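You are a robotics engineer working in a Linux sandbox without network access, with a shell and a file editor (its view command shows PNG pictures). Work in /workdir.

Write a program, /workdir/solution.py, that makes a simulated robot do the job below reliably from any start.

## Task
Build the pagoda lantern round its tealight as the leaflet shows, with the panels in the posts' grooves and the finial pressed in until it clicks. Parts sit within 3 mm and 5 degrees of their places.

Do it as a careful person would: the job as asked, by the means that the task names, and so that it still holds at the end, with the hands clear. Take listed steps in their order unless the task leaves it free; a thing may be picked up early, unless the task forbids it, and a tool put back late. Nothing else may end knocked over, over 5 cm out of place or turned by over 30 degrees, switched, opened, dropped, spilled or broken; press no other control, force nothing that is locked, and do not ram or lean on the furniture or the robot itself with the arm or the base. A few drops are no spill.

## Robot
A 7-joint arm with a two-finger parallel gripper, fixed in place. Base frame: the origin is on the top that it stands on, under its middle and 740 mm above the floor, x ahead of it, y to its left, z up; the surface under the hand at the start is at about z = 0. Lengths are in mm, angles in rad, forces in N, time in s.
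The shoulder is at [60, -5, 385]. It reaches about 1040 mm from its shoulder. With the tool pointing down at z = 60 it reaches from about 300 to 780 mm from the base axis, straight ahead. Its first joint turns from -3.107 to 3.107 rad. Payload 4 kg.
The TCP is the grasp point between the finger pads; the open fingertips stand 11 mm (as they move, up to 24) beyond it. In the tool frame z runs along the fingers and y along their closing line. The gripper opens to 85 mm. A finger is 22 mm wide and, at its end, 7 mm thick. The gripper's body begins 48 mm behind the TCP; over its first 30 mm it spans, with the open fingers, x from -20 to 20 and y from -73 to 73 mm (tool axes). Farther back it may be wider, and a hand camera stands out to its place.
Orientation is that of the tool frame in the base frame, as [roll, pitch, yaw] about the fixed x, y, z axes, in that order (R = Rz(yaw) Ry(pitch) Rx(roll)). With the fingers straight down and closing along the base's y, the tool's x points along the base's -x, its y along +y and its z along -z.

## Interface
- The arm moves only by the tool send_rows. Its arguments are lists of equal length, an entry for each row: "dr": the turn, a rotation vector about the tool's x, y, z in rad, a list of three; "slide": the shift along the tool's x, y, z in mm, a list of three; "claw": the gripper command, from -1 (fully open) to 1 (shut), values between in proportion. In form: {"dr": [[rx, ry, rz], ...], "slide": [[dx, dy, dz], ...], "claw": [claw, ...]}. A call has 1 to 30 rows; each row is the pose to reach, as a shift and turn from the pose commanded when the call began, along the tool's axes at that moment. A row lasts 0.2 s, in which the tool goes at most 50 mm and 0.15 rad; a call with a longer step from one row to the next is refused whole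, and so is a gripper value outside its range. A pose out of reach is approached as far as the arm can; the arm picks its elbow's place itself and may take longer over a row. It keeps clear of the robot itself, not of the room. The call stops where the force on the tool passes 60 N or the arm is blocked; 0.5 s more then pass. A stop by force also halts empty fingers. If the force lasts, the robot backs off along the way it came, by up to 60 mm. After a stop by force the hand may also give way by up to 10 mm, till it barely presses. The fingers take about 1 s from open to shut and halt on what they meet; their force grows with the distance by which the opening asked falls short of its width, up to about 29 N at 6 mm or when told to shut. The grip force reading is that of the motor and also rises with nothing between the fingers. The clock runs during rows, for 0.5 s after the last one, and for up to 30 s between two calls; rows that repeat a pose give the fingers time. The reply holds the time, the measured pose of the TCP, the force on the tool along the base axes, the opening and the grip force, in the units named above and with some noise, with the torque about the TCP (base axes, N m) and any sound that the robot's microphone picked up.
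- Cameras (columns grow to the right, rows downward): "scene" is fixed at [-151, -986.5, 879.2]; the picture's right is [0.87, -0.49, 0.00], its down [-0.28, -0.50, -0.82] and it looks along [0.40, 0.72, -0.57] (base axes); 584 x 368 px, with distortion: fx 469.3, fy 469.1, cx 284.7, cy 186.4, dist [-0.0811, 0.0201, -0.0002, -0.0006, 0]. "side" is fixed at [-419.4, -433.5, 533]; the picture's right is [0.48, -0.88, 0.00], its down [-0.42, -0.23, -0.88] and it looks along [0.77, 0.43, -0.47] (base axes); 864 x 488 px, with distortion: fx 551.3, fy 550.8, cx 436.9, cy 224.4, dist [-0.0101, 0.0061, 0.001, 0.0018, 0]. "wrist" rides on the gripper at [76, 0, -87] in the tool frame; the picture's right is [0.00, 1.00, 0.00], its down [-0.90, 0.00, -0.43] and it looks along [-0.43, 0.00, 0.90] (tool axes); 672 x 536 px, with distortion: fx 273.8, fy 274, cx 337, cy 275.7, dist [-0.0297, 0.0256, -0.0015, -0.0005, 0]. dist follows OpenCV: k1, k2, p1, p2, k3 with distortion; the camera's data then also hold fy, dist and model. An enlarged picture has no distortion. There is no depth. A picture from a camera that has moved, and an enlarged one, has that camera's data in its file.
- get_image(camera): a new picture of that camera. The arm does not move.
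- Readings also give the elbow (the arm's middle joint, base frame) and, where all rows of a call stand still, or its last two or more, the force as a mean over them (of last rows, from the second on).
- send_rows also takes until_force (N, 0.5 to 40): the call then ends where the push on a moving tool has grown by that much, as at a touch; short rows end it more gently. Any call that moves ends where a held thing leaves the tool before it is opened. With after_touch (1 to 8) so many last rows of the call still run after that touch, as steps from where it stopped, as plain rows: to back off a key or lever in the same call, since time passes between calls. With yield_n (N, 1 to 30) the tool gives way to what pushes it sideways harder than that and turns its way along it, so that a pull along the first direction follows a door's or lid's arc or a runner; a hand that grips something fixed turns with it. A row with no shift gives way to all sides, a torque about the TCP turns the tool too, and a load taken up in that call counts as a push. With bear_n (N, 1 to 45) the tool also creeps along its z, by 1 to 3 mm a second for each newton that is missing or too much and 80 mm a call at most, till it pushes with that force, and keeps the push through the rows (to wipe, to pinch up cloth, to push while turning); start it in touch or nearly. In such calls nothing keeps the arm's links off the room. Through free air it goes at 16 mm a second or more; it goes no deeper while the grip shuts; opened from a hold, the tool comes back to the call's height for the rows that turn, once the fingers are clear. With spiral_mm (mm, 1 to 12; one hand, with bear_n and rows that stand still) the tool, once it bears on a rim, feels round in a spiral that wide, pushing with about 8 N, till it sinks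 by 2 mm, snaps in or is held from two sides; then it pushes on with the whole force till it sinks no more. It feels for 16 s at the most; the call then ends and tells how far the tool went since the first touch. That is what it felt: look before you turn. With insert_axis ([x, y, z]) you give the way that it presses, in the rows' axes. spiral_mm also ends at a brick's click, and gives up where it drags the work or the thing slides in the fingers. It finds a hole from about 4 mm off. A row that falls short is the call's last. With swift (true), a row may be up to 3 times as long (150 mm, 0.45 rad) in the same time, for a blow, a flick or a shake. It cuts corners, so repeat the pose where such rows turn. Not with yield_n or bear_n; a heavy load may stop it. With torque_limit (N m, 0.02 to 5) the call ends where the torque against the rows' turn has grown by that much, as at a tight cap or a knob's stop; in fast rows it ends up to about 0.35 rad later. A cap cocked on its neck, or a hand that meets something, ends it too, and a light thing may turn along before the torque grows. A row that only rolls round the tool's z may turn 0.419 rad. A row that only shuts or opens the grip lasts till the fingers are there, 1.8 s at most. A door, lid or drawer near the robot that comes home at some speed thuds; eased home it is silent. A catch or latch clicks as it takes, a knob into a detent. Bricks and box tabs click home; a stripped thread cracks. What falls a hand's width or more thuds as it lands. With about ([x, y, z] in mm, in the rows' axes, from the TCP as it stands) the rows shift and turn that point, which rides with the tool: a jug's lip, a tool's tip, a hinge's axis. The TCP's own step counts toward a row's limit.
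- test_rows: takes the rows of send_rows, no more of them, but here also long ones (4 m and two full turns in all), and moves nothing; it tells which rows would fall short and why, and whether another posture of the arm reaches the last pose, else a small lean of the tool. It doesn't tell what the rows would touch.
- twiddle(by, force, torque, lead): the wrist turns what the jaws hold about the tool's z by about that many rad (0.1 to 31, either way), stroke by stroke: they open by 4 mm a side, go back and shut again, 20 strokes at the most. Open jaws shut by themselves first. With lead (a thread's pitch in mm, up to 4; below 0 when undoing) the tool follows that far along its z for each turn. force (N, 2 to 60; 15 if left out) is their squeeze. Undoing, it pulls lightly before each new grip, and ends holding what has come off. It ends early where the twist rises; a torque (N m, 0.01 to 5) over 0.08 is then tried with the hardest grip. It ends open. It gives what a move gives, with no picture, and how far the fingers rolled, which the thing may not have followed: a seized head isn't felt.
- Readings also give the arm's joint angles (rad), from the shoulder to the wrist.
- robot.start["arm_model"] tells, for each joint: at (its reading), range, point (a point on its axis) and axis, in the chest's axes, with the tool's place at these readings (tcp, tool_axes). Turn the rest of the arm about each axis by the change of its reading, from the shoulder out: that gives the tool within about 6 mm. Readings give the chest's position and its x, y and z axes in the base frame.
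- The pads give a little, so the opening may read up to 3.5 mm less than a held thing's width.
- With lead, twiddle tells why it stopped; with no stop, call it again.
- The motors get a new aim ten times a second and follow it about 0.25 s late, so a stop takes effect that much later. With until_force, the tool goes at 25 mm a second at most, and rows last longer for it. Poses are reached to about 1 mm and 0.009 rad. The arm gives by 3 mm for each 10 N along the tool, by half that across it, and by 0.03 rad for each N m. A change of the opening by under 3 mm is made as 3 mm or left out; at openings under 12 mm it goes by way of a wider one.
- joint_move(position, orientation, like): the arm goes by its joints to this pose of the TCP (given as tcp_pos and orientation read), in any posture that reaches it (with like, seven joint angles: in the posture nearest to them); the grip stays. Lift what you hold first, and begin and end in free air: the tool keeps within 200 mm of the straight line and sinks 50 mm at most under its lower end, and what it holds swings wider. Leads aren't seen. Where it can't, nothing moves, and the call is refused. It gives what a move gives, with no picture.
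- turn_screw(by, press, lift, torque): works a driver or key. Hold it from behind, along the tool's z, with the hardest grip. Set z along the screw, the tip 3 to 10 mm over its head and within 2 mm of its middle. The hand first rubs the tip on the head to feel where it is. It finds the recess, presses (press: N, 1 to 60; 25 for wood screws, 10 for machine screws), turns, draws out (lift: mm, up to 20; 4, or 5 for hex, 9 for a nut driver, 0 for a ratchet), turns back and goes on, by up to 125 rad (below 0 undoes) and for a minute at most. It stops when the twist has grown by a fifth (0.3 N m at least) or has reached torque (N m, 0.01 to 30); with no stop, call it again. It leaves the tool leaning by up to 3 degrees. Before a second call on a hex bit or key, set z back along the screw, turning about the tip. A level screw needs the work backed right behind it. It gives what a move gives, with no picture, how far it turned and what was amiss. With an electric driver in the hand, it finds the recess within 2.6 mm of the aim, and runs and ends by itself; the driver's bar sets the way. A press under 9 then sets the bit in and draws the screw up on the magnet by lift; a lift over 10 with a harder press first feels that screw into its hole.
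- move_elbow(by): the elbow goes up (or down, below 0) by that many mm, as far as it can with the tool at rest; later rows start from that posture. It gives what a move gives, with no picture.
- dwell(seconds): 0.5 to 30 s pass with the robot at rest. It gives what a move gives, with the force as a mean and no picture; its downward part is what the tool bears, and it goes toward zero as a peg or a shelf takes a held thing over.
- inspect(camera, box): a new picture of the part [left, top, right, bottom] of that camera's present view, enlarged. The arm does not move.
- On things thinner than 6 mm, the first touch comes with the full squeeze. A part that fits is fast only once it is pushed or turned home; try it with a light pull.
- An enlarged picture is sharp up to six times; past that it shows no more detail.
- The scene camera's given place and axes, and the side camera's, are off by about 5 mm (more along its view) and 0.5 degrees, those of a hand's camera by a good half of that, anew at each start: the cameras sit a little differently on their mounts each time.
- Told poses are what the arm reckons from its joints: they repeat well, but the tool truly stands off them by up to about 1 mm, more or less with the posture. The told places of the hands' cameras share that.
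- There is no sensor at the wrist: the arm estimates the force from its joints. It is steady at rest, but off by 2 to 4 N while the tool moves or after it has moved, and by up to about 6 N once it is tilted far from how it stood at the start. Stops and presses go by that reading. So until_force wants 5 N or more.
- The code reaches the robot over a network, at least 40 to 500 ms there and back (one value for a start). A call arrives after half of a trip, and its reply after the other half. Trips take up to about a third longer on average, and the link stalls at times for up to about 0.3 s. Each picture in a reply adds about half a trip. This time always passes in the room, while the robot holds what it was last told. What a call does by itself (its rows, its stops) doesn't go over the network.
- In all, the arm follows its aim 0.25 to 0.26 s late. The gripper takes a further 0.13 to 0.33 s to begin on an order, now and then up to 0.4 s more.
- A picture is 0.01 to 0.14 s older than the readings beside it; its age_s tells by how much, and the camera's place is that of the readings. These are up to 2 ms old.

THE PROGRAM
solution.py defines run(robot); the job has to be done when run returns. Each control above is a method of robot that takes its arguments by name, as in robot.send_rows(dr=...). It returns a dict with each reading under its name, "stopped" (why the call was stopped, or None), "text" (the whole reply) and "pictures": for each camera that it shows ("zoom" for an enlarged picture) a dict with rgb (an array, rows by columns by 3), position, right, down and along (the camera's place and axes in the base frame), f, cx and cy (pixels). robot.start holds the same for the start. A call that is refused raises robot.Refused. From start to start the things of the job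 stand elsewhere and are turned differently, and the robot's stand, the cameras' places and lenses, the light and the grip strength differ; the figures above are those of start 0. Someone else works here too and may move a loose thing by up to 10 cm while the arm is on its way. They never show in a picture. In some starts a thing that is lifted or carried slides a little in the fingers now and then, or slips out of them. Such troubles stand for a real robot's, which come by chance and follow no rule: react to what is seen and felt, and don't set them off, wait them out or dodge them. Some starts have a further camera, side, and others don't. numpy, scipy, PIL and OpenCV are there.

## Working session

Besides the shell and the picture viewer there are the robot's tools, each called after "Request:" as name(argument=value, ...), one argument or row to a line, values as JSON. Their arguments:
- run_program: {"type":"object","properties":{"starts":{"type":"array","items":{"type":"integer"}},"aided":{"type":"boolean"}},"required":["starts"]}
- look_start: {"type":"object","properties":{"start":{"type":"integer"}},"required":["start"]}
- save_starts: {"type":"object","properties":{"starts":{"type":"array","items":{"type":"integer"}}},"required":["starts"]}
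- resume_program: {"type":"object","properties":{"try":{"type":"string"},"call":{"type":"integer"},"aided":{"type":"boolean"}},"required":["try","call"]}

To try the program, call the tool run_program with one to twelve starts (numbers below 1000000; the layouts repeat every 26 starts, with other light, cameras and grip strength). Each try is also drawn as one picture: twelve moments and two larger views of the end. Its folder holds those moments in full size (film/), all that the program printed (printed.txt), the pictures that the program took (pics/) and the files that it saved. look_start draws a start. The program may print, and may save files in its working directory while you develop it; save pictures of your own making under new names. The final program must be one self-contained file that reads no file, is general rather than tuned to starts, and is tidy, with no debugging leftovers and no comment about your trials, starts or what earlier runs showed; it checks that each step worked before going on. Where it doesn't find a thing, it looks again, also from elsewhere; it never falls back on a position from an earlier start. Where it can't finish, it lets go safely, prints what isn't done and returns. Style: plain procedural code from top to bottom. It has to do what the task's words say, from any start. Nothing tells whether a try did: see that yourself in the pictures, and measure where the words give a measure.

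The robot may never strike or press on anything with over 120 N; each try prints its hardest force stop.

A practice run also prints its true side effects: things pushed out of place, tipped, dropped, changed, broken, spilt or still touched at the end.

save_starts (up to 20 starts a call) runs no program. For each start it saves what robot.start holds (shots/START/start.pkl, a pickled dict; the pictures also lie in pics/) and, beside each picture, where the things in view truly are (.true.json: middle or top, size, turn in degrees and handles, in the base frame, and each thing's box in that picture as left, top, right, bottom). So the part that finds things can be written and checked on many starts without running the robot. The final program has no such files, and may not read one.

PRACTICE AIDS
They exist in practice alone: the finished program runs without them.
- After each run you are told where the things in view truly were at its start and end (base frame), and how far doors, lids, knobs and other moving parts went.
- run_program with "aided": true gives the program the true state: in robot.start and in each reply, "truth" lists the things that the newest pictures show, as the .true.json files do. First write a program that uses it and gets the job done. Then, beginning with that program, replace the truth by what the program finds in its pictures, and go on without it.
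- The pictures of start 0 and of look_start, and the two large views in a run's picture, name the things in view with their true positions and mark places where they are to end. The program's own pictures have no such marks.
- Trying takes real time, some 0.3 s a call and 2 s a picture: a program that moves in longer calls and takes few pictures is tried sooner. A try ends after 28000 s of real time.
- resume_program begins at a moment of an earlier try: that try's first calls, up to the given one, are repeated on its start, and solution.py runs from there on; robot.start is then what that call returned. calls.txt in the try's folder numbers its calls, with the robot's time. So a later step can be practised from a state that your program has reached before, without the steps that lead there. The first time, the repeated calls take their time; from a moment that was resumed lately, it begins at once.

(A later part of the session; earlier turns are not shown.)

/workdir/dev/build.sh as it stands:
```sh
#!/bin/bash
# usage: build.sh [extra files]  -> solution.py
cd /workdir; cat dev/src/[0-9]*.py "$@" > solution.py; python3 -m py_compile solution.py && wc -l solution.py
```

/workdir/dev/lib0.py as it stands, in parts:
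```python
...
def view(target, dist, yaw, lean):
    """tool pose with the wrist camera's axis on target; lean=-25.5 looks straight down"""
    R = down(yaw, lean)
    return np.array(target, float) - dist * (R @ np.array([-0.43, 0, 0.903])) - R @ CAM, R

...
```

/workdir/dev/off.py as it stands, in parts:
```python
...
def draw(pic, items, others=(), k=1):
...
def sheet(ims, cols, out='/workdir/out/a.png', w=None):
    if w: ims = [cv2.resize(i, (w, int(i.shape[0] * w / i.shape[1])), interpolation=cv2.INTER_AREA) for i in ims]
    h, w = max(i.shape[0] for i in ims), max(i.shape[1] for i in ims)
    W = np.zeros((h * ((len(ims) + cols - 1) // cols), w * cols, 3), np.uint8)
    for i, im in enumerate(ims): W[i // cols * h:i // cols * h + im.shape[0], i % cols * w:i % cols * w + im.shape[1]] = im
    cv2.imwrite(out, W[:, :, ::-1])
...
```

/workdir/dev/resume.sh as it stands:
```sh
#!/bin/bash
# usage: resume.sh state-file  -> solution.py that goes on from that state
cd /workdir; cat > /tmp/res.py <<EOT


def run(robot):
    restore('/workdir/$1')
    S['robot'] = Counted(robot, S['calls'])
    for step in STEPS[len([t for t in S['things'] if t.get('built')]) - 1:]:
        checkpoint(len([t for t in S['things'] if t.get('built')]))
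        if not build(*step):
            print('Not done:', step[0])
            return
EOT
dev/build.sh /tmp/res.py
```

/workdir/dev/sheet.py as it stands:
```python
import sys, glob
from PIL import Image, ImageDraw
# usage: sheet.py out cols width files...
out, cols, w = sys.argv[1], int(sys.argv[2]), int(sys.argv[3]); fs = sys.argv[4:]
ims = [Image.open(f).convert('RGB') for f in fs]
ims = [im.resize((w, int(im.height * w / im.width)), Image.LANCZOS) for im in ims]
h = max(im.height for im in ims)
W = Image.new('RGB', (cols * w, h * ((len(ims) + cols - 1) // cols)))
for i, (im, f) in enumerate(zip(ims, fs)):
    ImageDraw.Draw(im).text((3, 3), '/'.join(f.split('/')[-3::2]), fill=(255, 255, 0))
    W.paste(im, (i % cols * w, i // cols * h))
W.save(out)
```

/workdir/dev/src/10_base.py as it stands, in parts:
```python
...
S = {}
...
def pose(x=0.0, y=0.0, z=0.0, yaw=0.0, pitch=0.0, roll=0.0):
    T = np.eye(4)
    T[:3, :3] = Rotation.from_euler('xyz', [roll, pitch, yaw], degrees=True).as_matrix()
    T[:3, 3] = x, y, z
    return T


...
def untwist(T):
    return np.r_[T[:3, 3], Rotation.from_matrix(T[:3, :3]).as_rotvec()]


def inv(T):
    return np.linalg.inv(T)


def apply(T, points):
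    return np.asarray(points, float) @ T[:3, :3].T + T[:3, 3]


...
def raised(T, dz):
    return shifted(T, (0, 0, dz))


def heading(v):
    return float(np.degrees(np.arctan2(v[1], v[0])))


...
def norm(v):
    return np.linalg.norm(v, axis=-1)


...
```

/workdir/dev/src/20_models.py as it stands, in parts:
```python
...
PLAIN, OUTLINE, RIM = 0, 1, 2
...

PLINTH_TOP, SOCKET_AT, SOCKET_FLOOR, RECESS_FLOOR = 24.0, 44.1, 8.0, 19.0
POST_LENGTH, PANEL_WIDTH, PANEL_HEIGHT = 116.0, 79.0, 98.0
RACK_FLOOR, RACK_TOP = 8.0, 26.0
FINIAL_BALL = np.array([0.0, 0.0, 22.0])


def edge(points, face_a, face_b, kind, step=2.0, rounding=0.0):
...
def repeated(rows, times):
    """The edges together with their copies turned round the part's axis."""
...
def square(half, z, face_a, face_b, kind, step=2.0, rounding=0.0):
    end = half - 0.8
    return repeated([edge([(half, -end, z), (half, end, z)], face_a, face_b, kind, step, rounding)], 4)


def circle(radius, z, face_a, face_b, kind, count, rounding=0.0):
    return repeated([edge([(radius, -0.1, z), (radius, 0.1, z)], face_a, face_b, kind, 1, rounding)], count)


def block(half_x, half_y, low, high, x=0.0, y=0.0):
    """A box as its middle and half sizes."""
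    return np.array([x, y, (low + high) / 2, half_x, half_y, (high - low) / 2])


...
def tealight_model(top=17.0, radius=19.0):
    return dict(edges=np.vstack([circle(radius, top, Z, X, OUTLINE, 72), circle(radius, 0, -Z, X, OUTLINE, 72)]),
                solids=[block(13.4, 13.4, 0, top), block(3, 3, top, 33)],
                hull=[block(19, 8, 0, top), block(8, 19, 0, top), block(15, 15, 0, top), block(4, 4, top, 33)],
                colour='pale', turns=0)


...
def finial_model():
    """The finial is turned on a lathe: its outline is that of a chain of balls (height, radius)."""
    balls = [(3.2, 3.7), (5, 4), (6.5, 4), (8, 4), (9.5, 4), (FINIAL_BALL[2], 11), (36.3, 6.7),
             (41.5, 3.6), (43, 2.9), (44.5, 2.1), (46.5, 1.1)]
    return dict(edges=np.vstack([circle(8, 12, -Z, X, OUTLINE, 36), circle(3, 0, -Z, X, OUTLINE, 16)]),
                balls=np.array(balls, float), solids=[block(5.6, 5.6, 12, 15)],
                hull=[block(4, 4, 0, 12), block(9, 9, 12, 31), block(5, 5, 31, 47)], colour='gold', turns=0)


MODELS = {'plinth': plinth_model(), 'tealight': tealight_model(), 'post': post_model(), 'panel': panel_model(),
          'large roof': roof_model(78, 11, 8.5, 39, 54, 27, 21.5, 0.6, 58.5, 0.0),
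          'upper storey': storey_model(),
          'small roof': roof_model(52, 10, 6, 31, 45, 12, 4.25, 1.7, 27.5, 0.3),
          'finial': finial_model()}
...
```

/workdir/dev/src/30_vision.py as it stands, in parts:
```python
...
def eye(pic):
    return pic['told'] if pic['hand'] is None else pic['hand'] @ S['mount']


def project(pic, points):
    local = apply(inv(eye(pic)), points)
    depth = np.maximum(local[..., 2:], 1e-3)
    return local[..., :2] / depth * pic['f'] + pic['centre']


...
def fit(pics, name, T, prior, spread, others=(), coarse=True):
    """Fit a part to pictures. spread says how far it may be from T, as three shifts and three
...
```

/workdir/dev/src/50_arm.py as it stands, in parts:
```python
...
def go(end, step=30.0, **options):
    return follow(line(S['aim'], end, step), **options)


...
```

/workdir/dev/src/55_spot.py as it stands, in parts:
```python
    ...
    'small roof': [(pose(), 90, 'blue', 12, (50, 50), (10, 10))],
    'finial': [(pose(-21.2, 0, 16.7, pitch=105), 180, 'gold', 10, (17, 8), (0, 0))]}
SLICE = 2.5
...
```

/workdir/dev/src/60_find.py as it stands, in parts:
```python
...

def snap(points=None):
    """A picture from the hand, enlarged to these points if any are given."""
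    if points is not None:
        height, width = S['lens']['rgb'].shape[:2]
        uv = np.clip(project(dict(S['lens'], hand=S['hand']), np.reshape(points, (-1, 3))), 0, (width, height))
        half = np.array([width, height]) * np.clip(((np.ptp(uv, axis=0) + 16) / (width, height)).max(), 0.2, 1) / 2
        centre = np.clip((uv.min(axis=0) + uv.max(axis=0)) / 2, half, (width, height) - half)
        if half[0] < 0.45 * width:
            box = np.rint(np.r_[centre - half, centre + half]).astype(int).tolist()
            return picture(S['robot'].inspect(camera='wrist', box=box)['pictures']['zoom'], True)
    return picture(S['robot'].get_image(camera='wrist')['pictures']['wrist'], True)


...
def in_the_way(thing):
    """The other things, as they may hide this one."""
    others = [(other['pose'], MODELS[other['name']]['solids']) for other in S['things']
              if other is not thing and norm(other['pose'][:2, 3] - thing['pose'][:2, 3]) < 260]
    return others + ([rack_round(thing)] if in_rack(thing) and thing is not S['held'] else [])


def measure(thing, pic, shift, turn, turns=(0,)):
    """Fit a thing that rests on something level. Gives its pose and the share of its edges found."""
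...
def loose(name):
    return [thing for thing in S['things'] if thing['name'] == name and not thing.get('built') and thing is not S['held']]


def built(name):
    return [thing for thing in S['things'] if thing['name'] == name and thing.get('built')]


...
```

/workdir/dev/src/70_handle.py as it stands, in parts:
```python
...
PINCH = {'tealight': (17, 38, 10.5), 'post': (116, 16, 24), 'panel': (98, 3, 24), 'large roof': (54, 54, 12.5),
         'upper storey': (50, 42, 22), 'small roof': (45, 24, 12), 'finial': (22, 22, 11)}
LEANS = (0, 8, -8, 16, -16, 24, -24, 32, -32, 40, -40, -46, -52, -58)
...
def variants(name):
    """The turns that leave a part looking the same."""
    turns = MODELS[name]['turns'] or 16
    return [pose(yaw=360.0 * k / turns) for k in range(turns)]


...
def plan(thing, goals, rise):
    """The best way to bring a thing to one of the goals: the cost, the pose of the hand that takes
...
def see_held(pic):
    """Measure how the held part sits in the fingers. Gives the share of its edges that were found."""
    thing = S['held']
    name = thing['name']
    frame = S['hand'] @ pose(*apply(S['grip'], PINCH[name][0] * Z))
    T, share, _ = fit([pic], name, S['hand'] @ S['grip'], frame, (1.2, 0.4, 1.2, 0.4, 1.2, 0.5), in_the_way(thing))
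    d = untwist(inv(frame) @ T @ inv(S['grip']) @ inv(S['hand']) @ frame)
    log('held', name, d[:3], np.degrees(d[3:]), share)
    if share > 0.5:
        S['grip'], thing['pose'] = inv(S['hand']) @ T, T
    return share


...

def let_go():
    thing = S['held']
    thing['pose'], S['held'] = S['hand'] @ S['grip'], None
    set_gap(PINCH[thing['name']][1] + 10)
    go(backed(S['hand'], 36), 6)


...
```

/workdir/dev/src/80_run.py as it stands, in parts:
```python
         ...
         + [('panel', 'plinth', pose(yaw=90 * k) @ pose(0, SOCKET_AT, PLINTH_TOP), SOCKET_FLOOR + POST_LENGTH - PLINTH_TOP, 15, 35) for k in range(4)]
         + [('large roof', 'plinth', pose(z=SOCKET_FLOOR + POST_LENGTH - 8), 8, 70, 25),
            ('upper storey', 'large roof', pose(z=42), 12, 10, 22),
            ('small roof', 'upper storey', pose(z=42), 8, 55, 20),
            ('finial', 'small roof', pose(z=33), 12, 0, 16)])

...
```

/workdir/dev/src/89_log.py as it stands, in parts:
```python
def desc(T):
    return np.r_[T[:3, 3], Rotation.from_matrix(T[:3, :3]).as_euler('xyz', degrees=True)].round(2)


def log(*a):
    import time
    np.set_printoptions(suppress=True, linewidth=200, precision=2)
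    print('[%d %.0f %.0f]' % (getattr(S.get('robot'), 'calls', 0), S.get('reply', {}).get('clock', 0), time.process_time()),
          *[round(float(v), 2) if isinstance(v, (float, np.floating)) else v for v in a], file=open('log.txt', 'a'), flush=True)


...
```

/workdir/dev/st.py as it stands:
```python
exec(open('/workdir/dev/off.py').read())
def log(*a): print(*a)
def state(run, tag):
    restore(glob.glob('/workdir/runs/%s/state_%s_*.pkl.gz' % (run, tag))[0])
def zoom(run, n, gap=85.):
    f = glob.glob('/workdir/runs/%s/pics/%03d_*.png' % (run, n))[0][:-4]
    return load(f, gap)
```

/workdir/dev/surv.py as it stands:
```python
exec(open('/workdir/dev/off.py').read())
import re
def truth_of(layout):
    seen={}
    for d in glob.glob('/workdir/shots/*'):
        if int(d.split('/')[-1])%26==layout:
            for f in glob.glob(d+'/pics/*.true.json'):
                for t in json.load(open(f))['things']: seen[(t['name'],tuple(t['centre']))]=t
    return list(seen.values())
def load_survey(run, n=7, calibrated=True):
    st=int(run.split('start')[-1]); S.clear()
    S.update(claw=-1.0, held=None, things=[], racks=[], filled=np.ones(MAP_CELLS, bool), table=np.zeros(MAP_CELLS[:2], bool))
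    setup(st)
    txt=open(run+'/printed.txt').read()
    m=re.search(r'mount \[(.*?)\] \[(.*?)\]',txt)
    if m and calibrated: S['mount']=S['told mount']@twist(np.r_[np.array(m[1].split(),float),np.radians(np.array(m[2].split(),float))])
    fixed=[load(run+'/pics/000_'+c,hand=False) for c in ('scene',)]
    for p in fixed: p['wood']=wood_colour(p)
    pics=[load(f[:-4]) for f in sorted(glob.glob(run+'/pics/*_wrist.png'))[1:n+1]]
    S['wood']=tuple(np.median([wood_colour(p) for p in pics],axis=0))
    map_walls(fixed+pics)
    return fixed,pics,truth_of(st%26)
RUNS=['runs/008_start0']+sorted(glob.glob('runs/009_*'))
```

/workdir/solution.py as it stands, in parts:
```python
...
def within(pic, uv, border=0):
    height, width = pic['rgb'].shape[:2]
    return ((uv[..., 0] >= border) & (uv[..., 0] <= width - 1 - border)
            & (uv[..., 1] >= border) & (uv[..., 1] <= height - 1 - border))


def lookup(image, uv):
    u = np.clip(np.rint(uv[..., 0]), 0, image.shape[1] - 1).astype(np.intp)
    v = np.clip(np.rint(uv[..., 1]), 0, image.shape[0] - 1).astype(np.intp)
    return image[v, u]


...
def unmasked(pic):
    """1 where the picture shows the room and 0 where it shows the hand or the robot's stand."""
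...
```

View /workdir/out/a.png

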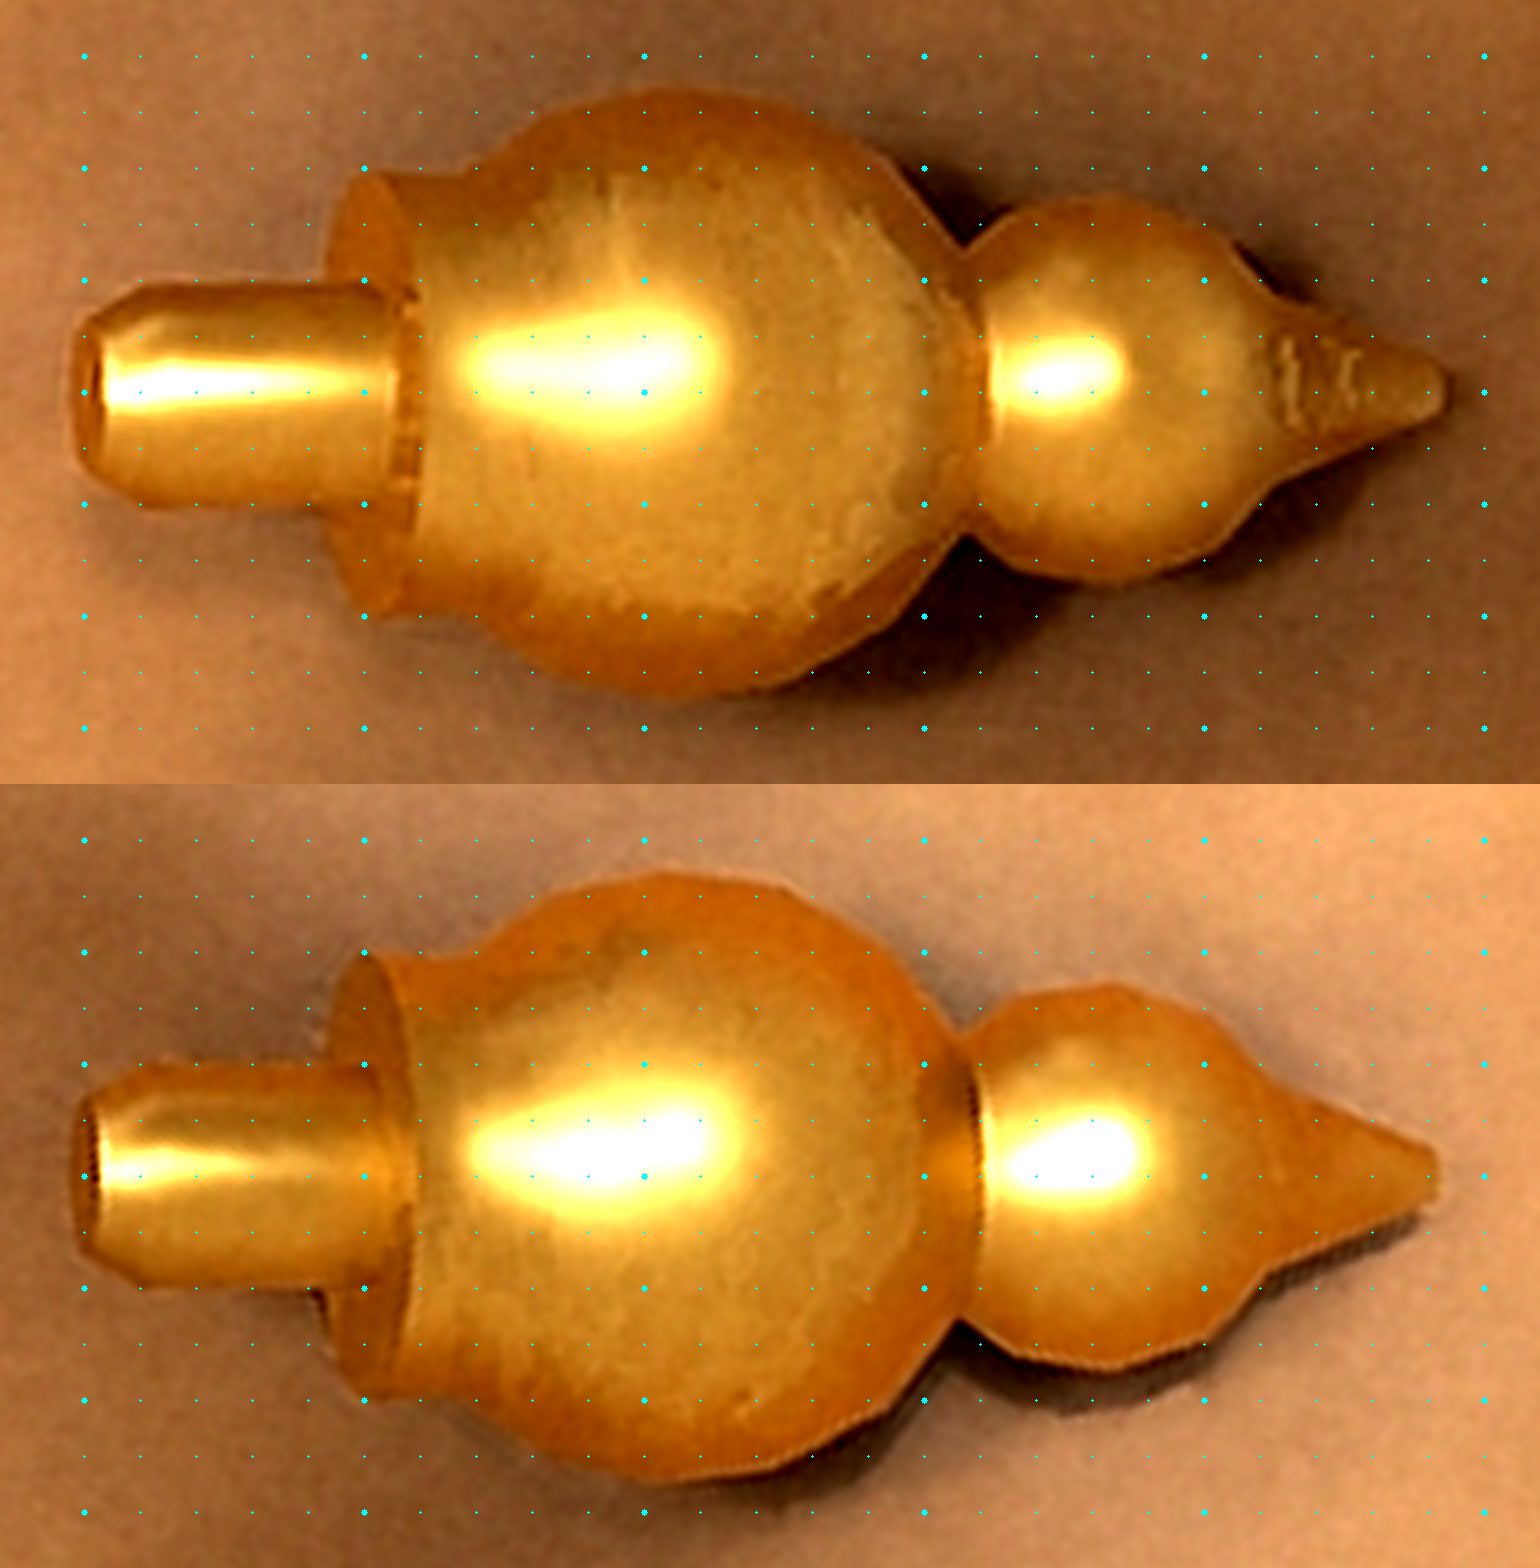

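```bash
cd /workdir; cat > /tmp/t.py <<'E'
exec(open('/workdir/dev/st.py').read())
R='016_start22'; state(R,1)
ims=[]
th=loose('tealight')[0]
pic=zoom(R,98,54.)
T,sh=measure(th,pic,2,3); th['pose']=T; print(desc(T),sh)
for r in (18.6,18.8,19,19.2):
  for top in (16.5,17,17.5):
    MODELS['t']=tealight_model(top,r)
    a=fit([pic],'t',T,T,(2,2,2,.1,.1,.01),(),False); print(r,top,desc(a[0]),a[1])
ims.append(draw(pic,[('tealight',T)]))
c,pick,k=plan(th,[built('plinth')[0]['pose']@pose(z=19)@v for v in variants('tealight')],27)
grip=inv(pick)@T
pic=zoom(R,107,36.7)
im=draw(pic,[('tealight',pic['hand']@grip)],k=3); ims.append(im[1050:1600,650:1350])
state(R,11)
th=loose('upper storey')[0]
pic=zoom(R,329,58.); T,sh=measure(th,pic,2,3); print(desc(T),sh)
ims.append(draw(pic,[('upper storey',T)]))
sheet(ims,3)
E
python3 /tmp/t.py
```

```text
[313.46 -59.93   0.67   0.02  -0.02  -0.  ] 0.7857142857142857
18.6 16.5 [315.82 -60.92   3.23   0.02  -0.03  -0.  ] 0.7835051546391752
18.6 17 [315.81 -60.92   2.73   0.02  -0.02  -0.  ] 0.7628865979381443
18.6 17.5 [312.6  -59.58  -0.04   0.01  -0.04  -0.  ] 0.422680412371134
18.8 16.5 [314.63 -60.42   2.2    0.03  -0.02  -0.  ] 0.7244897959183674
18.8 17 [314.67 -60.44   1.73   0.02  -0.03  -0.  ] 0.7653061224489796
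18.8 17.5 [314.63 -60.43   1.2    0.01  -0.02  -0.  ] 0.7653061224489796
19 16.5 [313.33 -59.87   1.09   0.04   0.01   0.  ] 0.7653061224489796
19 17 [313.5  -59.94   0.71   0.02  -0.03  -0.  ] 0.7857142857142857
19 17.5 [313.47 -59.94   0.19   0.01  -0.02  -0.  ] 0.7653061224489796
19.2 16.5 [312.1  -59.36   0.03   0.04   0.03   0.  ] 0.9795918367346939
19.2 17 [312.37 -59.46  -0.29   0.02  -0.04  -0.  ] 0.7653061224489796
19.2 17.5 [312.35 -59.46  -0.8    0.01  -0.04  -0.  ] 0.7551020408163265
plan tealight cost 18.78328414496883 pick [-13.44 264.44  32.42   3.78  23.7   -9.06] place [ 10.46 319.9   50.72 -23.95   1.96  85.09]
[ 362.51 -403.22    1.04    0.     -0.1    27.88] 0.815
```

View /workdir/out/a.png

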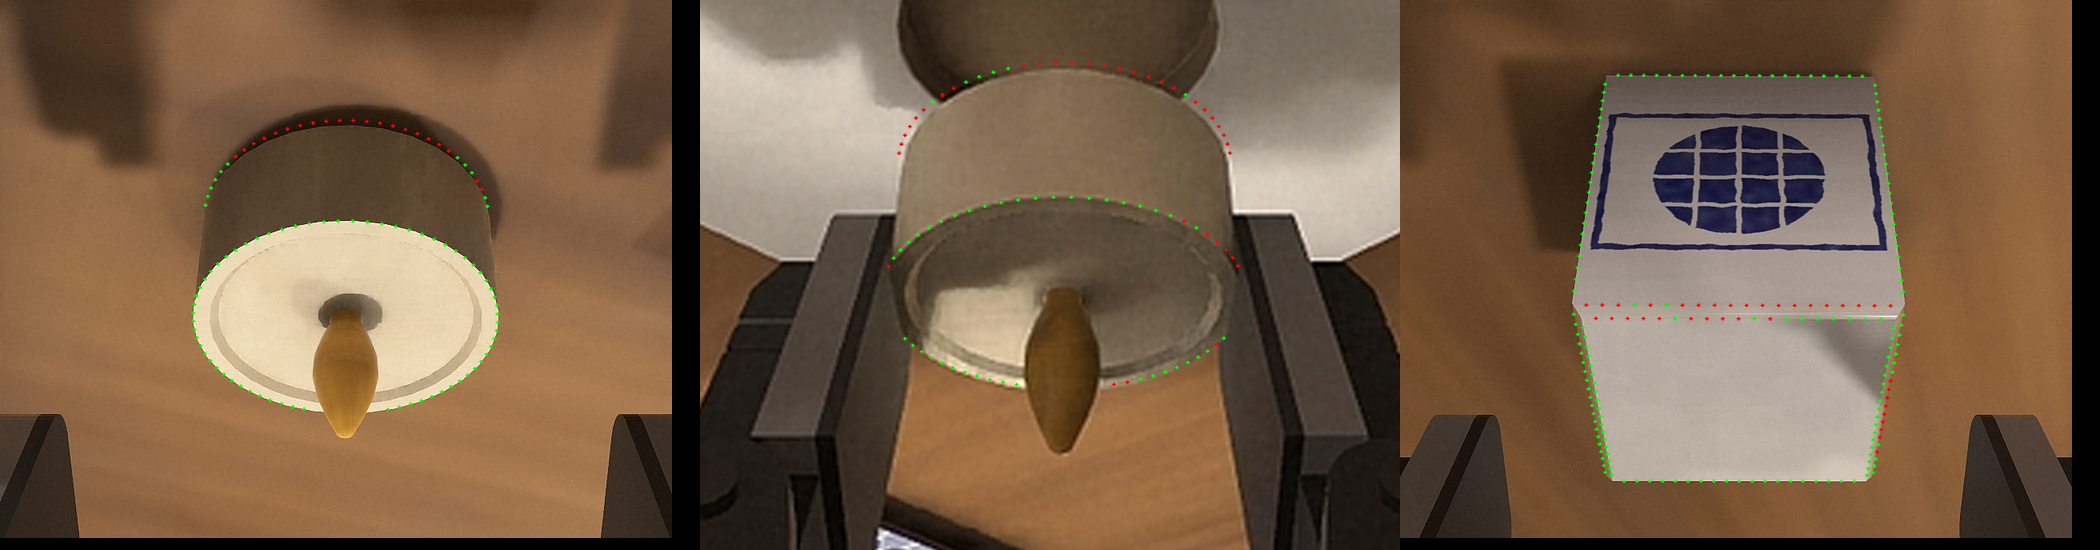

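```bash
cd /workdir
cat > dev/sub.py <<'E'
def sub(f,a,b):
    f='/workdir/dev/src/'+[x for x in __import__('os').listdir('/workdir/dev/src') if x.startswith(str(f))][0]
    s=open(f).read(); assert s.count(a)==1,(f,a,s.count(a)); open(f,'w').write(s.replace(a,b))
def between(f,a,b,new):
    f='/workdir/dev/src/'+[x for x in __import__('os').listdir('/workdir/dev/src') if x.startswith(str(f))][0]
    s=open(f).read(); i=s.index(a); j=s.index(b,i) if b else len(s); open(f,'w').write(s[:i]+new+s[j:])
E
python3 - <<'E'
exec(open('/workdir/dev/sub.py').read())
sub(20,"24.0, 44.1, 8.0, 19.0","24.0, 44.1, 8.0, 18.0")
sub(20,"FINIAL_BALL = np.array([0.0, 0.0, 22.0])\n","FINIAL_BALL = 21.3\n")
sub(20,"circle(radius, 0, -Z, X, OUTLINE, 72)","circle(radius, 0.8, -Z, X, OUTLINE, 72)")
between(20,"    balls = [(3.2, 3.7)","\n\nMODELS","""    balls = [(4.2, 4), (5.6, 4), (7, 4), (FINIAL_BALL, 10.8), (36.4, 6.8), (41.3, 3.5), (43, 2.8), (44.8, 2), (47, 1.05)]
    return dict(edges=np.vstack([circle(8, 10.1, -Z, X, OUTLINE, 36), circle(2.7, 0, -Z, X, OUTLINE, 16)]),
                balls=np.array(balls, float), solids=[block(5.6, 5.6, 10.3, 14)],
                hull=[block(4, 4, 0, 10), block(9, 9, 10, 31), block(5, 5, 31, 47)], colour='gold', turns=0)
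""")
sub(55,"pose(-21.2, 0, 16.7, pitch=105)","pose(-20.6, 0, 16.3, pitch=105)")
sub(60,"""        uv = np.clip(project(dict(S['lens'], hand=S['hand']), np.reshape(points, (-1, 3))), 0, (width, height))
        half = np.array([width, height]) * np.clip(((np.ptp(uv, axis=0) + 16) / (width, height)).max(), 0.2, 1) / 2
""","""        view = dict(S['lens'], hand=S['hand'])
        uv = np.clip(project(view, points), 0, (width, height))
        least = max(0.2, view['f'] / norm(points.mean(axis=0) - eye(view)[:3, 3]) / FINEST)
        half = np.array([width, height]) * np.clip(((np.ptp(uv, axis=0) + 16) / (width, height)).max(), least, 1) / 2
""")
sub(60,"def snap(points=None):","FINEST = 6.0  # pixels to a millimetre\n\n\ndef snap(points=None):")
sub(70,"'finial': (22, 22, 11)","'finial': (FINIAL_BALL, 22, 11)")
between(70,"    frame = S['hand'] @ pose(*apply(S['grip']","    log('held'","""    expected = S['hand'] @ S['grip']
    frame = pose(*apply(expected, PINCH[name][0] * Z), heading(S['hand'][:3, 1]) - 90)
    squeezed = S['hand'] @ np.diag([1, min(S['gap'] / PINCH[name][1], 1), 1, 1]) @ S['grip']
    for spread in ((0.6, 0.3, 3, 0.3, 1.5, 0.4), (3, 0.5, 8, 0.5, 7, 1)):
        T, share, _ = fit([pic], name, squeezed, frame, spread, in_the_way(thing))
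        if share > 0.6:
            break
    T = T @ inv(squeezed) @ expected
    d = untwist(inv(frame) @ T @ inv(expected) @ frame)
""")
sub(80,"POST_LENGTH - 8), 8, 70, 25)","POST_LENGTH - 7), 7, 70, 25)")
sub(80,"pose(z=42), 12, 10, 22)","pose(z=45), 9, 10, 22)")
sub(80,"pose(z=42), 8, 55, 20)","pose(z=43), 7, 55, 20)")
sub(80,"pose(z=33), 12, 0, 16)","pose(z=35), 10, 0, 16)")
sub(70,"""            let_go()
""","""            if name == 'finial':
                for force in (12, 25, 40):
                    go(raised(S['aim'], -15), 1, until_force=force)
                    log('press', force, untwist(inv(seat) @ S['hand'] @ S['grip'])[:3], S['reply']['text'])
                go(raised(S['aim'], 6), 2)
            let_go()
""")
E
sed -i 's/    S\[.robot.\] = Counted(robot, S\[.calls.\])/    S["robot"] = Counted(robot, S["calls"])/' dev/resume.sh; ls -la --time-style=full-iso runs/016_start22/ | cut -c30-; dev/resume.sh runs/016_start22/state_13_323.pkl.gz
```

```text
4096 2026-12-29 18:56:35.724975172 +0000 .
4096 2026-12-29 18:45:09.508946229 +0000 ..
7917 1970-01-01 00:00:00.000000000 +0000 calls.txt
4096 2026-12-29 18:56:35.616975168 +0000 film
3643 1970-01-01 00:00:00.000000000 +0000 film.png
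0533 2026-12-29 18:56:22.452974613 +0000 log.txt
2288 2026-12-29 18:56:21.844661069 +0000 pics
  17 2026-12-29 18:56:22.452974613 +0000 printed.txt
8536 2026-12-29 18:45:09.517018233 +0000 solution.py
0999 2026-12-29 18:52:33.496964956 +0000 state_10_254.pkl.gz
0973 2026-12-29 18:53:19.792966908 +0000 state_11_281.pkl.gz
0949 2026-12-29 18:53:56.616968461 +0000 state_12_302.pkl.gz
0976 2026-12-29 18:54:34.392970055 +0000 state_13_323.pkl.gz
0469 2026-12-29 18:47:19.268951702 +0000 state_1_72.pkl.gz
0717 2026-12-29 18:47:46.500952851 +0000 state_2_93.pkl.gz
0809 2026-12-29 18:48:19.956954262 +0000 state_3_114.pkl.gz
0814 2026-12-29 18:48:52.728955644 +0000 state_4_135.pkl.gz
0849 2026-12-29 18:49:25.252957016 +0000 state_5_155.pkl.gz
0890 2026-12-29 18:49:54.148958235 +0000 state_6_173.pkl.gz
0922 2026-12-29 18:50:35.720959988 +0000 state_7_193.pkl.gz
0975 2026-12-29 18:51:11.308961489 +0000 state_8_212.pkl.gz
1003 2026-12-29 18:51:51.104963168 +0000 state_9_233.pkl.gz
1485 solution.py
```

Request:
resume_program(
  try="016_start22",
  call=323,
  aided=true,
)

```text
start 22: the program ran to its end; ended at 862 s after 23 calls; force stops 0; side effects: none; picture: runs/017_start22/film.png
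truly, at the start (base frame, mm): lantern plinth middle [375.0, 54.0, 12.0], turned -129.0 degrees; battery tealight middle [314.0, -60.0, 17.0], turned 178.0 degrees; grooved post middle [669.0, 181.0, 66.0], turned -135.0 degrees; fretwork panel middle [545.0, 284.0, 57.0], turned -135.0 degrees; grooved post middle [631.0, 143.0, 66.0], turned -135.0 degrees; fretwork panel middle [466.0, 204.0, 57.0], turned -135.0 degrees; grooved post middle [593.0, 105.0, 66.0], turned -135.0 degrees; fretwork panel middle [602.0, 227.0, 57.0], turned -135.0 degrees; grooved post middle [554.0, 66.0, 66.0], turned -135.0 degrees; fretwork panel middle [523.0, 148.0, 57.0], turned -135.0 degrees; large roof middle [289.0, -207.0, 27.0], turned 45.0 degrees; upper storey middle [363.0, -404.0, 25.0], turned 28.0 degrees; small roof middle [57.0, -440.0, 23.0], turned 51.0 degrees; brass finial middle [180.0, -281.0, 10.0], turned -26.0 degrees; leaflet middle [689.0, -49.0, 133.0], turned -123.0 degrees
truly, at the end (base frame, mm): lantern plinth middle [375.0, 54.0, 12.0], turned -129.0 degrees; battery tealight middle [375.0, 54.0, 38.0], turned -69.0 degrees; grooved post middle [437.0, 60.0, 66.0], turned -129.0 degrees; fretwork panel middle [342.0, 82.0, 73.0], turned -129.0 degrees; grooved post middle [369.0, 116.0, 66.0], turned 141.0 degrees; fretwork panel middle [348.0, 20.0, 73.0], turned 141.0 degrees; grooved post middle [313.0, 48.0, 66.0], turned 140.0 degrees; fretwork panel middle [403.0, 89.0, 73.0], turned -39.0 degrees; grooved post middle [381.0, -8.0, 66.0], turned 141.0 degrees; fretwork panel middle [409.0, 27.0, 73.0], turned -129.0 degrees; large roof middle [375.0, 55.0, 144.0], turned 50.0 degrees; upper storey middle [376.0, 54.0, 187.0], turned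 -129.0 degrees; small roof middle [376.0, 54.0, 228.0], turned 141.0 degrees; brass finial middle [376.0, 55.0, 265.0], turned 98.0 degrees; leaflet middle [689.0, -49.0, 133.0], turned -123.0 degrees
```

```bash
cd /workdir; cat runs/017_start22/log.txt | cut -c1-240 | sed 's/  */ /g' | grep -v "^chest\|^elbow\|^joint\|^orient\|^ft_"; ls runs/017_start22/pics
```

```text
[323 800 1] plan finial cost 48.38 pick [-66.06 306.18 27.43 -31.88 2.77 85.04] place [ 12.57 328.95 264.44 -63.27 36.39 -119.94]
[326 808 1] take finial [ 158.97 -288.58 16.97 179.99 75.02 -160.5 ] moved [-0.34 -0.04 0.2 ] 0.76 true ([180.0, -281.0, 10.0], -26.0, 105, [-9.0, 29.0])
[329 816 1] at pick [ 0.65 0.05 -0.63] None
[331 820 1] gap 21.1 36.8 [-0.2, -0.1, 1.6] [-0.28 -0.26 0.07]
[335 835 2] held finial [0.9 0.1 0.8] [-0.2 -0.67 -0. ] 0.69
[335 835 2] base small roof [376.16 56.21 206.44 -0.01 0.03 140.42] [ 0.58 -1.07 0.34] 0.76
[337 839 2] line up 4 [ 0.39 -0.15 -0.59] [-0.12 -0.02 -0.13] 0.39
[338 840 2] line up 2.5 [ 0.25 0.03 -0.28] [-0.15 -0.04 -0.04] 0.25
[339 843 2] lowered [-0.18 0.41 3.72] [-0.1 -0.05 -0.14] True [-0.7, 2.9, 4.1] z 245.16
[340 845 2] press 12 [0.03 0.29 3.63] clock: 845.3
tcp_pos: [381.4, 72.0, 267.0]
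wrist_force: [-0.6, 2.7, 3.5]
finger_gap: 21.1
grasp_force: 36.7
stopped in row 5: the force on the tool changed by as much as was asked; the commanded pose now lies on the row's line, as far along as the tool got
[341 849 2] press 25 [0.51 0.22 3.66] clock: 848.6
tcp_pos: [381.3, 71.7, 266.9]
wrist_force: [0.1, 1.6, 3.2]
finger_gap: 21.1
grasp_force: 36.9
stopped in row 13: the force on the tool changed by as much as was asked; the commanded pose now lies on the row's line, as far along as the tool got
[342 853 2] press 40 [1.01 0.4 2.93] clock: 853.1
tcp_pos: [381.2, 71.7, 265.8]
wrist_force: [-0.9, 3.3, 37.6]
mean force: [-0.9, 3.27, 37.66]
finger_gap: 21.1
grasp_force: 36.9
[346 862 2] placed finial [ 0.87 0.01 0.33 0.36 -1.49 -0.27] 0.7 [ 375.9 55.37 241.77 0.39 -1.49 -107.35] true ([376.0, 55.0, 265.0], 98.0, 0, [241.0, 289.0])
370_zoom.json
370_zoom.png
373_zoom.json
373_zoom.png
383_zoom.json
383_zoom.png
395_zoom.json
395_zoom.png
```

View /workdir/runs/017_start22/film.png

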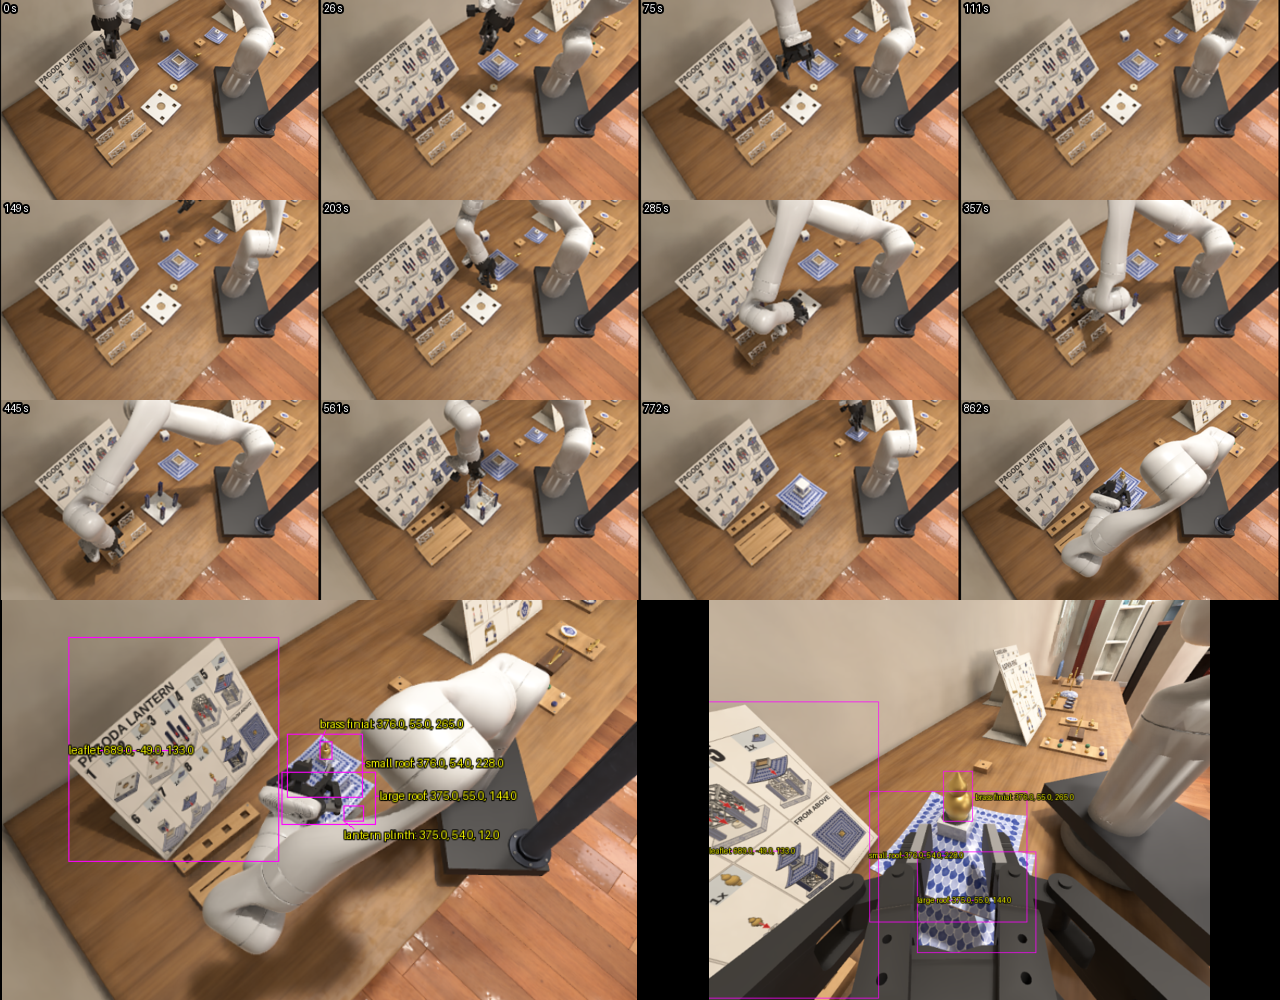

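```bash
cd /workdir; grep -n -i "click\|sound\|hear" runs/017_start22/log.txt runs/016_start22/log.txt | head; sed -n '/press 40/,$p' runs/017_start22/log.txt | cut -c1-200; P=runs/017_start22/pics; python3 dev/sheet.py out/a.png 3 600 $P/373_zoom.png $P/383_zoom.png $P/395_zoom.png
```

```text
[342 853 2] press 40 [1.01 0.4  2.93] clock: 853.1
tcp_pos: [381.2, 71.7, 265.8]
orientation: [-3.11, -1.323, -1.901]
wrist_force: [-0.9, 3.3, 37.6]
mean force: [-0.9, 3.27, 37.66]
ft_torque: [-0.79, 0.07, 0.46]
finger_gap: 21.1
grasp_force: 36.9
joint angles: [0.855, 1.045, 0.239, 1.494, 0.463, 1.772, -2.683]
elbow: [303.9, 272.0, 593.9]
joints allow a turn about the tool's z of: [1.92, -6.109]
chest position: [0.1, -0.0, 384.7]
chest axes: [[1.0, 0.0, 0.0005], [0.0, 1.0, 0.0001], [-0.0005, -0.0001, 1.0]]
[346 862 2] placed finial [ 0.87  0.01  0.33  0.36 -1.49 -0.27] 0.7 [ 375.9    55.37  241.77    0.39   -1.49 -107.35] true ([376.0, 55.0, 265.0], 98.0, 0, [241.0, 289.0])
```

View /workdir/out/a.png

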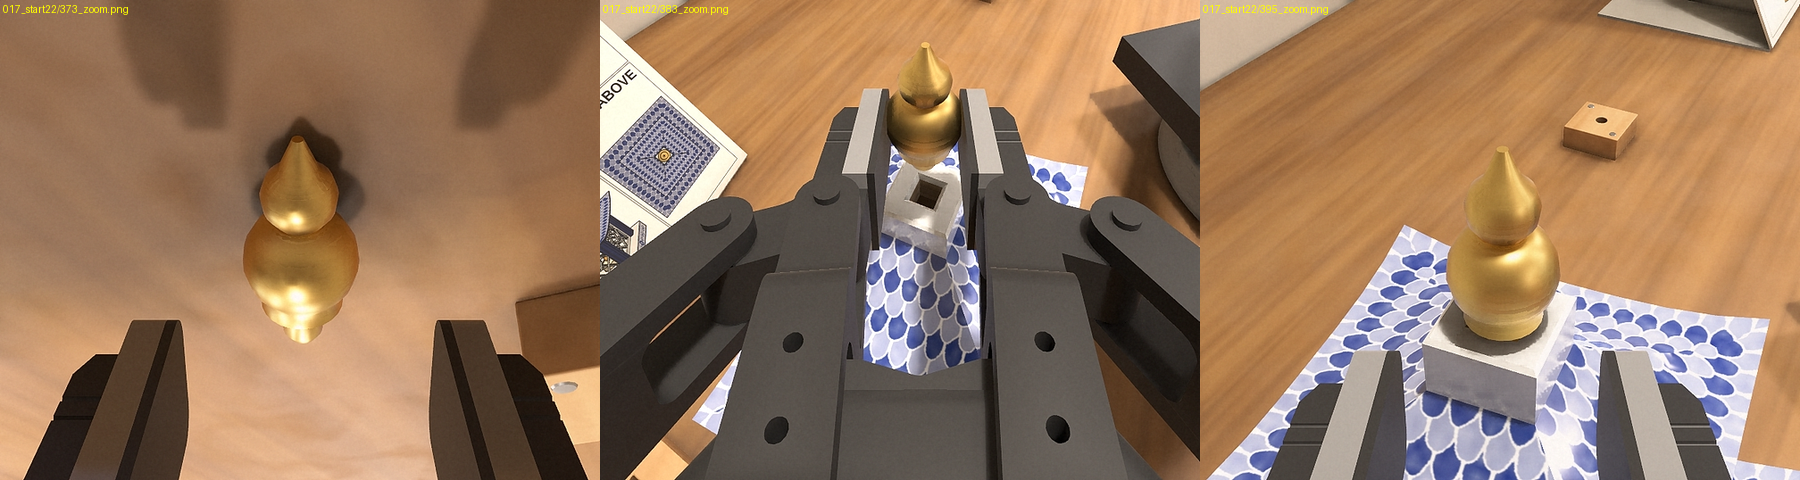

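```bash
cd /workdir
for d in runs/009_*; do echo $d $(stat -c %y $d/solution.py | cut -c12-19) $(stat -c %y $d/printed.txt | cut -c12-19); done | sort -k2
cat > /tmp/t.py <<'E'
exec(open('/workdir/dev/surv.py').read())
ims=[]
for run in RUNS:
    fixed,pics,truth=load_survey(run)
    f=[t for t in truth if 'finial' in t['name']][0]; c=np.array(f['centre'],float)
    g=np.arange(-130,130,1.0)
    P=np.stack(np.meshgrid(c[0]-g,c[1]-g,[12.],indexing='ij'),-1)[:,:,0]
    def score(p):
        uv=project(p,P[::20,::20]); return (within(p,uv)*lookup(unmasked(p),uv)).mean()-norm(eye(p)[:3,3]-c)/3000
    p=max(pics,key=score); uv=project(p,P).astype(np.float32)
    im=cv2.remap(p['rgb'],uv[...,0],uv[...,1],cv2.INTER_CUBIC).clip(0,255).astype(np.uint8)
    cv2.putText(im,run.split('start')[-1]+' %d,%d'%tuple(c[:2]),(3,14),0,0.5,(255,255,0)); ims.append(im)
sheet(ims,5)
E
python3 /tmp/t.py
```

```text
runs/009_start12 18:23:00 18:23:33
runs/009_start24 18:23:00 18:23:43
runs/009_start1 18:23:01 18:23:25
runs/009_start8 18:23:01 18:23:42
runs/009_start25 18:23:08 18:23:40
runs/009_start23 18:23:08 18:23:43
runs/009_start5 18:23:09 18:23:53
runs/009_start22 18:23:09 18:23:57
runs/009_start3 18:23:18 18:24:00
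runs/009_start17 18:23:19 18:23:59
runs/009_start11 18:23:20 18:23:46
runs/009_start21 18:23:20 18:24:04
```

View /workdir/out/a.png

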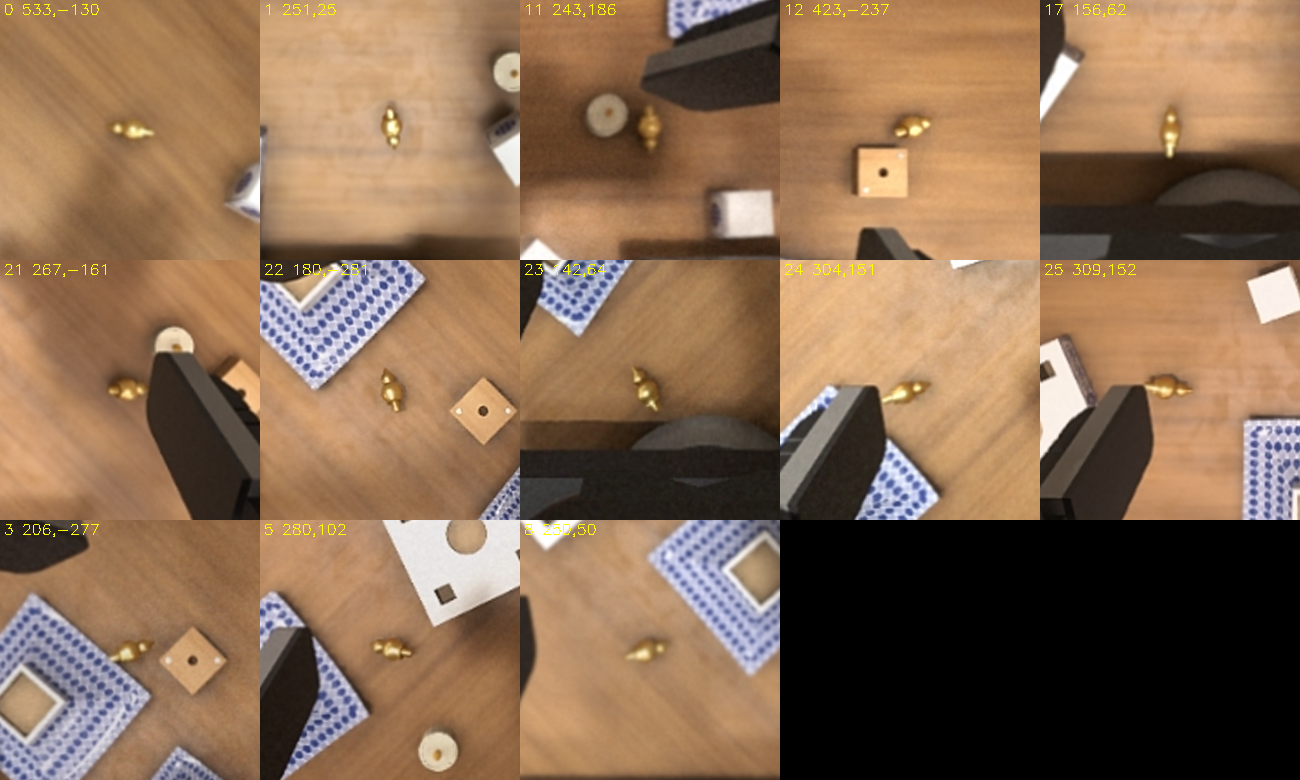

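```bash
cd /workdir; cat > /tmp/t.py <<'E'
exec(open('/workdir/dev/st.py').read())
R='016_start22'; state(R,13)
def bm(h,z,r):
    return dict(edges=np.vstack([square(h, z, Z, X, PLAIN, 2), square(h,0,-Z,X,PLAIN,2), repeated([edge([(h,h,1),(h,h,z-1)],X,Y,PLAIN,1)],4), circle(r, z, Z, -X, PLAIN, 24)]),solids=[block(h,h,0,z)],colour='pale',turns=4)
pics=[zoom(R,n) for n in (93,377,380)]+[zoom('017_start22',395,31.)]
T0=pose(160,-373,0,45)
best=[]
for h in (23,24,25):
  for z in (14,16,18,20):
    MODELS['b']=bm(h,z,4.8)
    T,sh,_=fit(pics,'b',T0,T0,(3,3,.3,.05,.05,3)); best.append((sh,h,z,T)); print(h,z,desc(T),round(sh,2))
sh,h,z,T=max(best,key=lambda b:b[0]); MODELS['b']=bm(h,z,4.8)
sheet([draw(p,[('b',T)]) for p in pics],4,w=480)
E
python3 /tmp/t.py
```

```text
23 14 [ 157.5  -375.99   -0.12   -0.      0.     45.52] 0.4
23 16 [ 158.54 -373.54    0.23    0.     -0.     45.05] 0.46
23 18 [ 157.49 -375.92    0.38   -0.01   -0.     45.44] 0.46
23 20 [ 158.77 -372.84    0.63    0.      0.     44.98] 0.65
24 14 [ 158.41 -375.25    0.22    0.      0.     45.03] 0.56
24 16 [ 158.55 -374.93    0.37   -0.     -0.     45.07] 0.59
24 18 [ 158.66 -374.45    1.29    0.02    0.01   44.95] 0.73
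24 20 [ 158.69 -374.27    0.32    0.01   -0.     44.88] 0.89
25 14 [ 158.41 -376.66    0.14    0.     -0.     45.01] 0.49
25 16 [ 158.53 -376.34    0.29    0.     -0.     45.01] 0.54
25 18 [ 158.66 -375.95    0.82    0.01    0.01   45.  ] 0.64
25 20 [ 158.75 -375.72    0.23    0.     -0.02   44.98] 0.68
```

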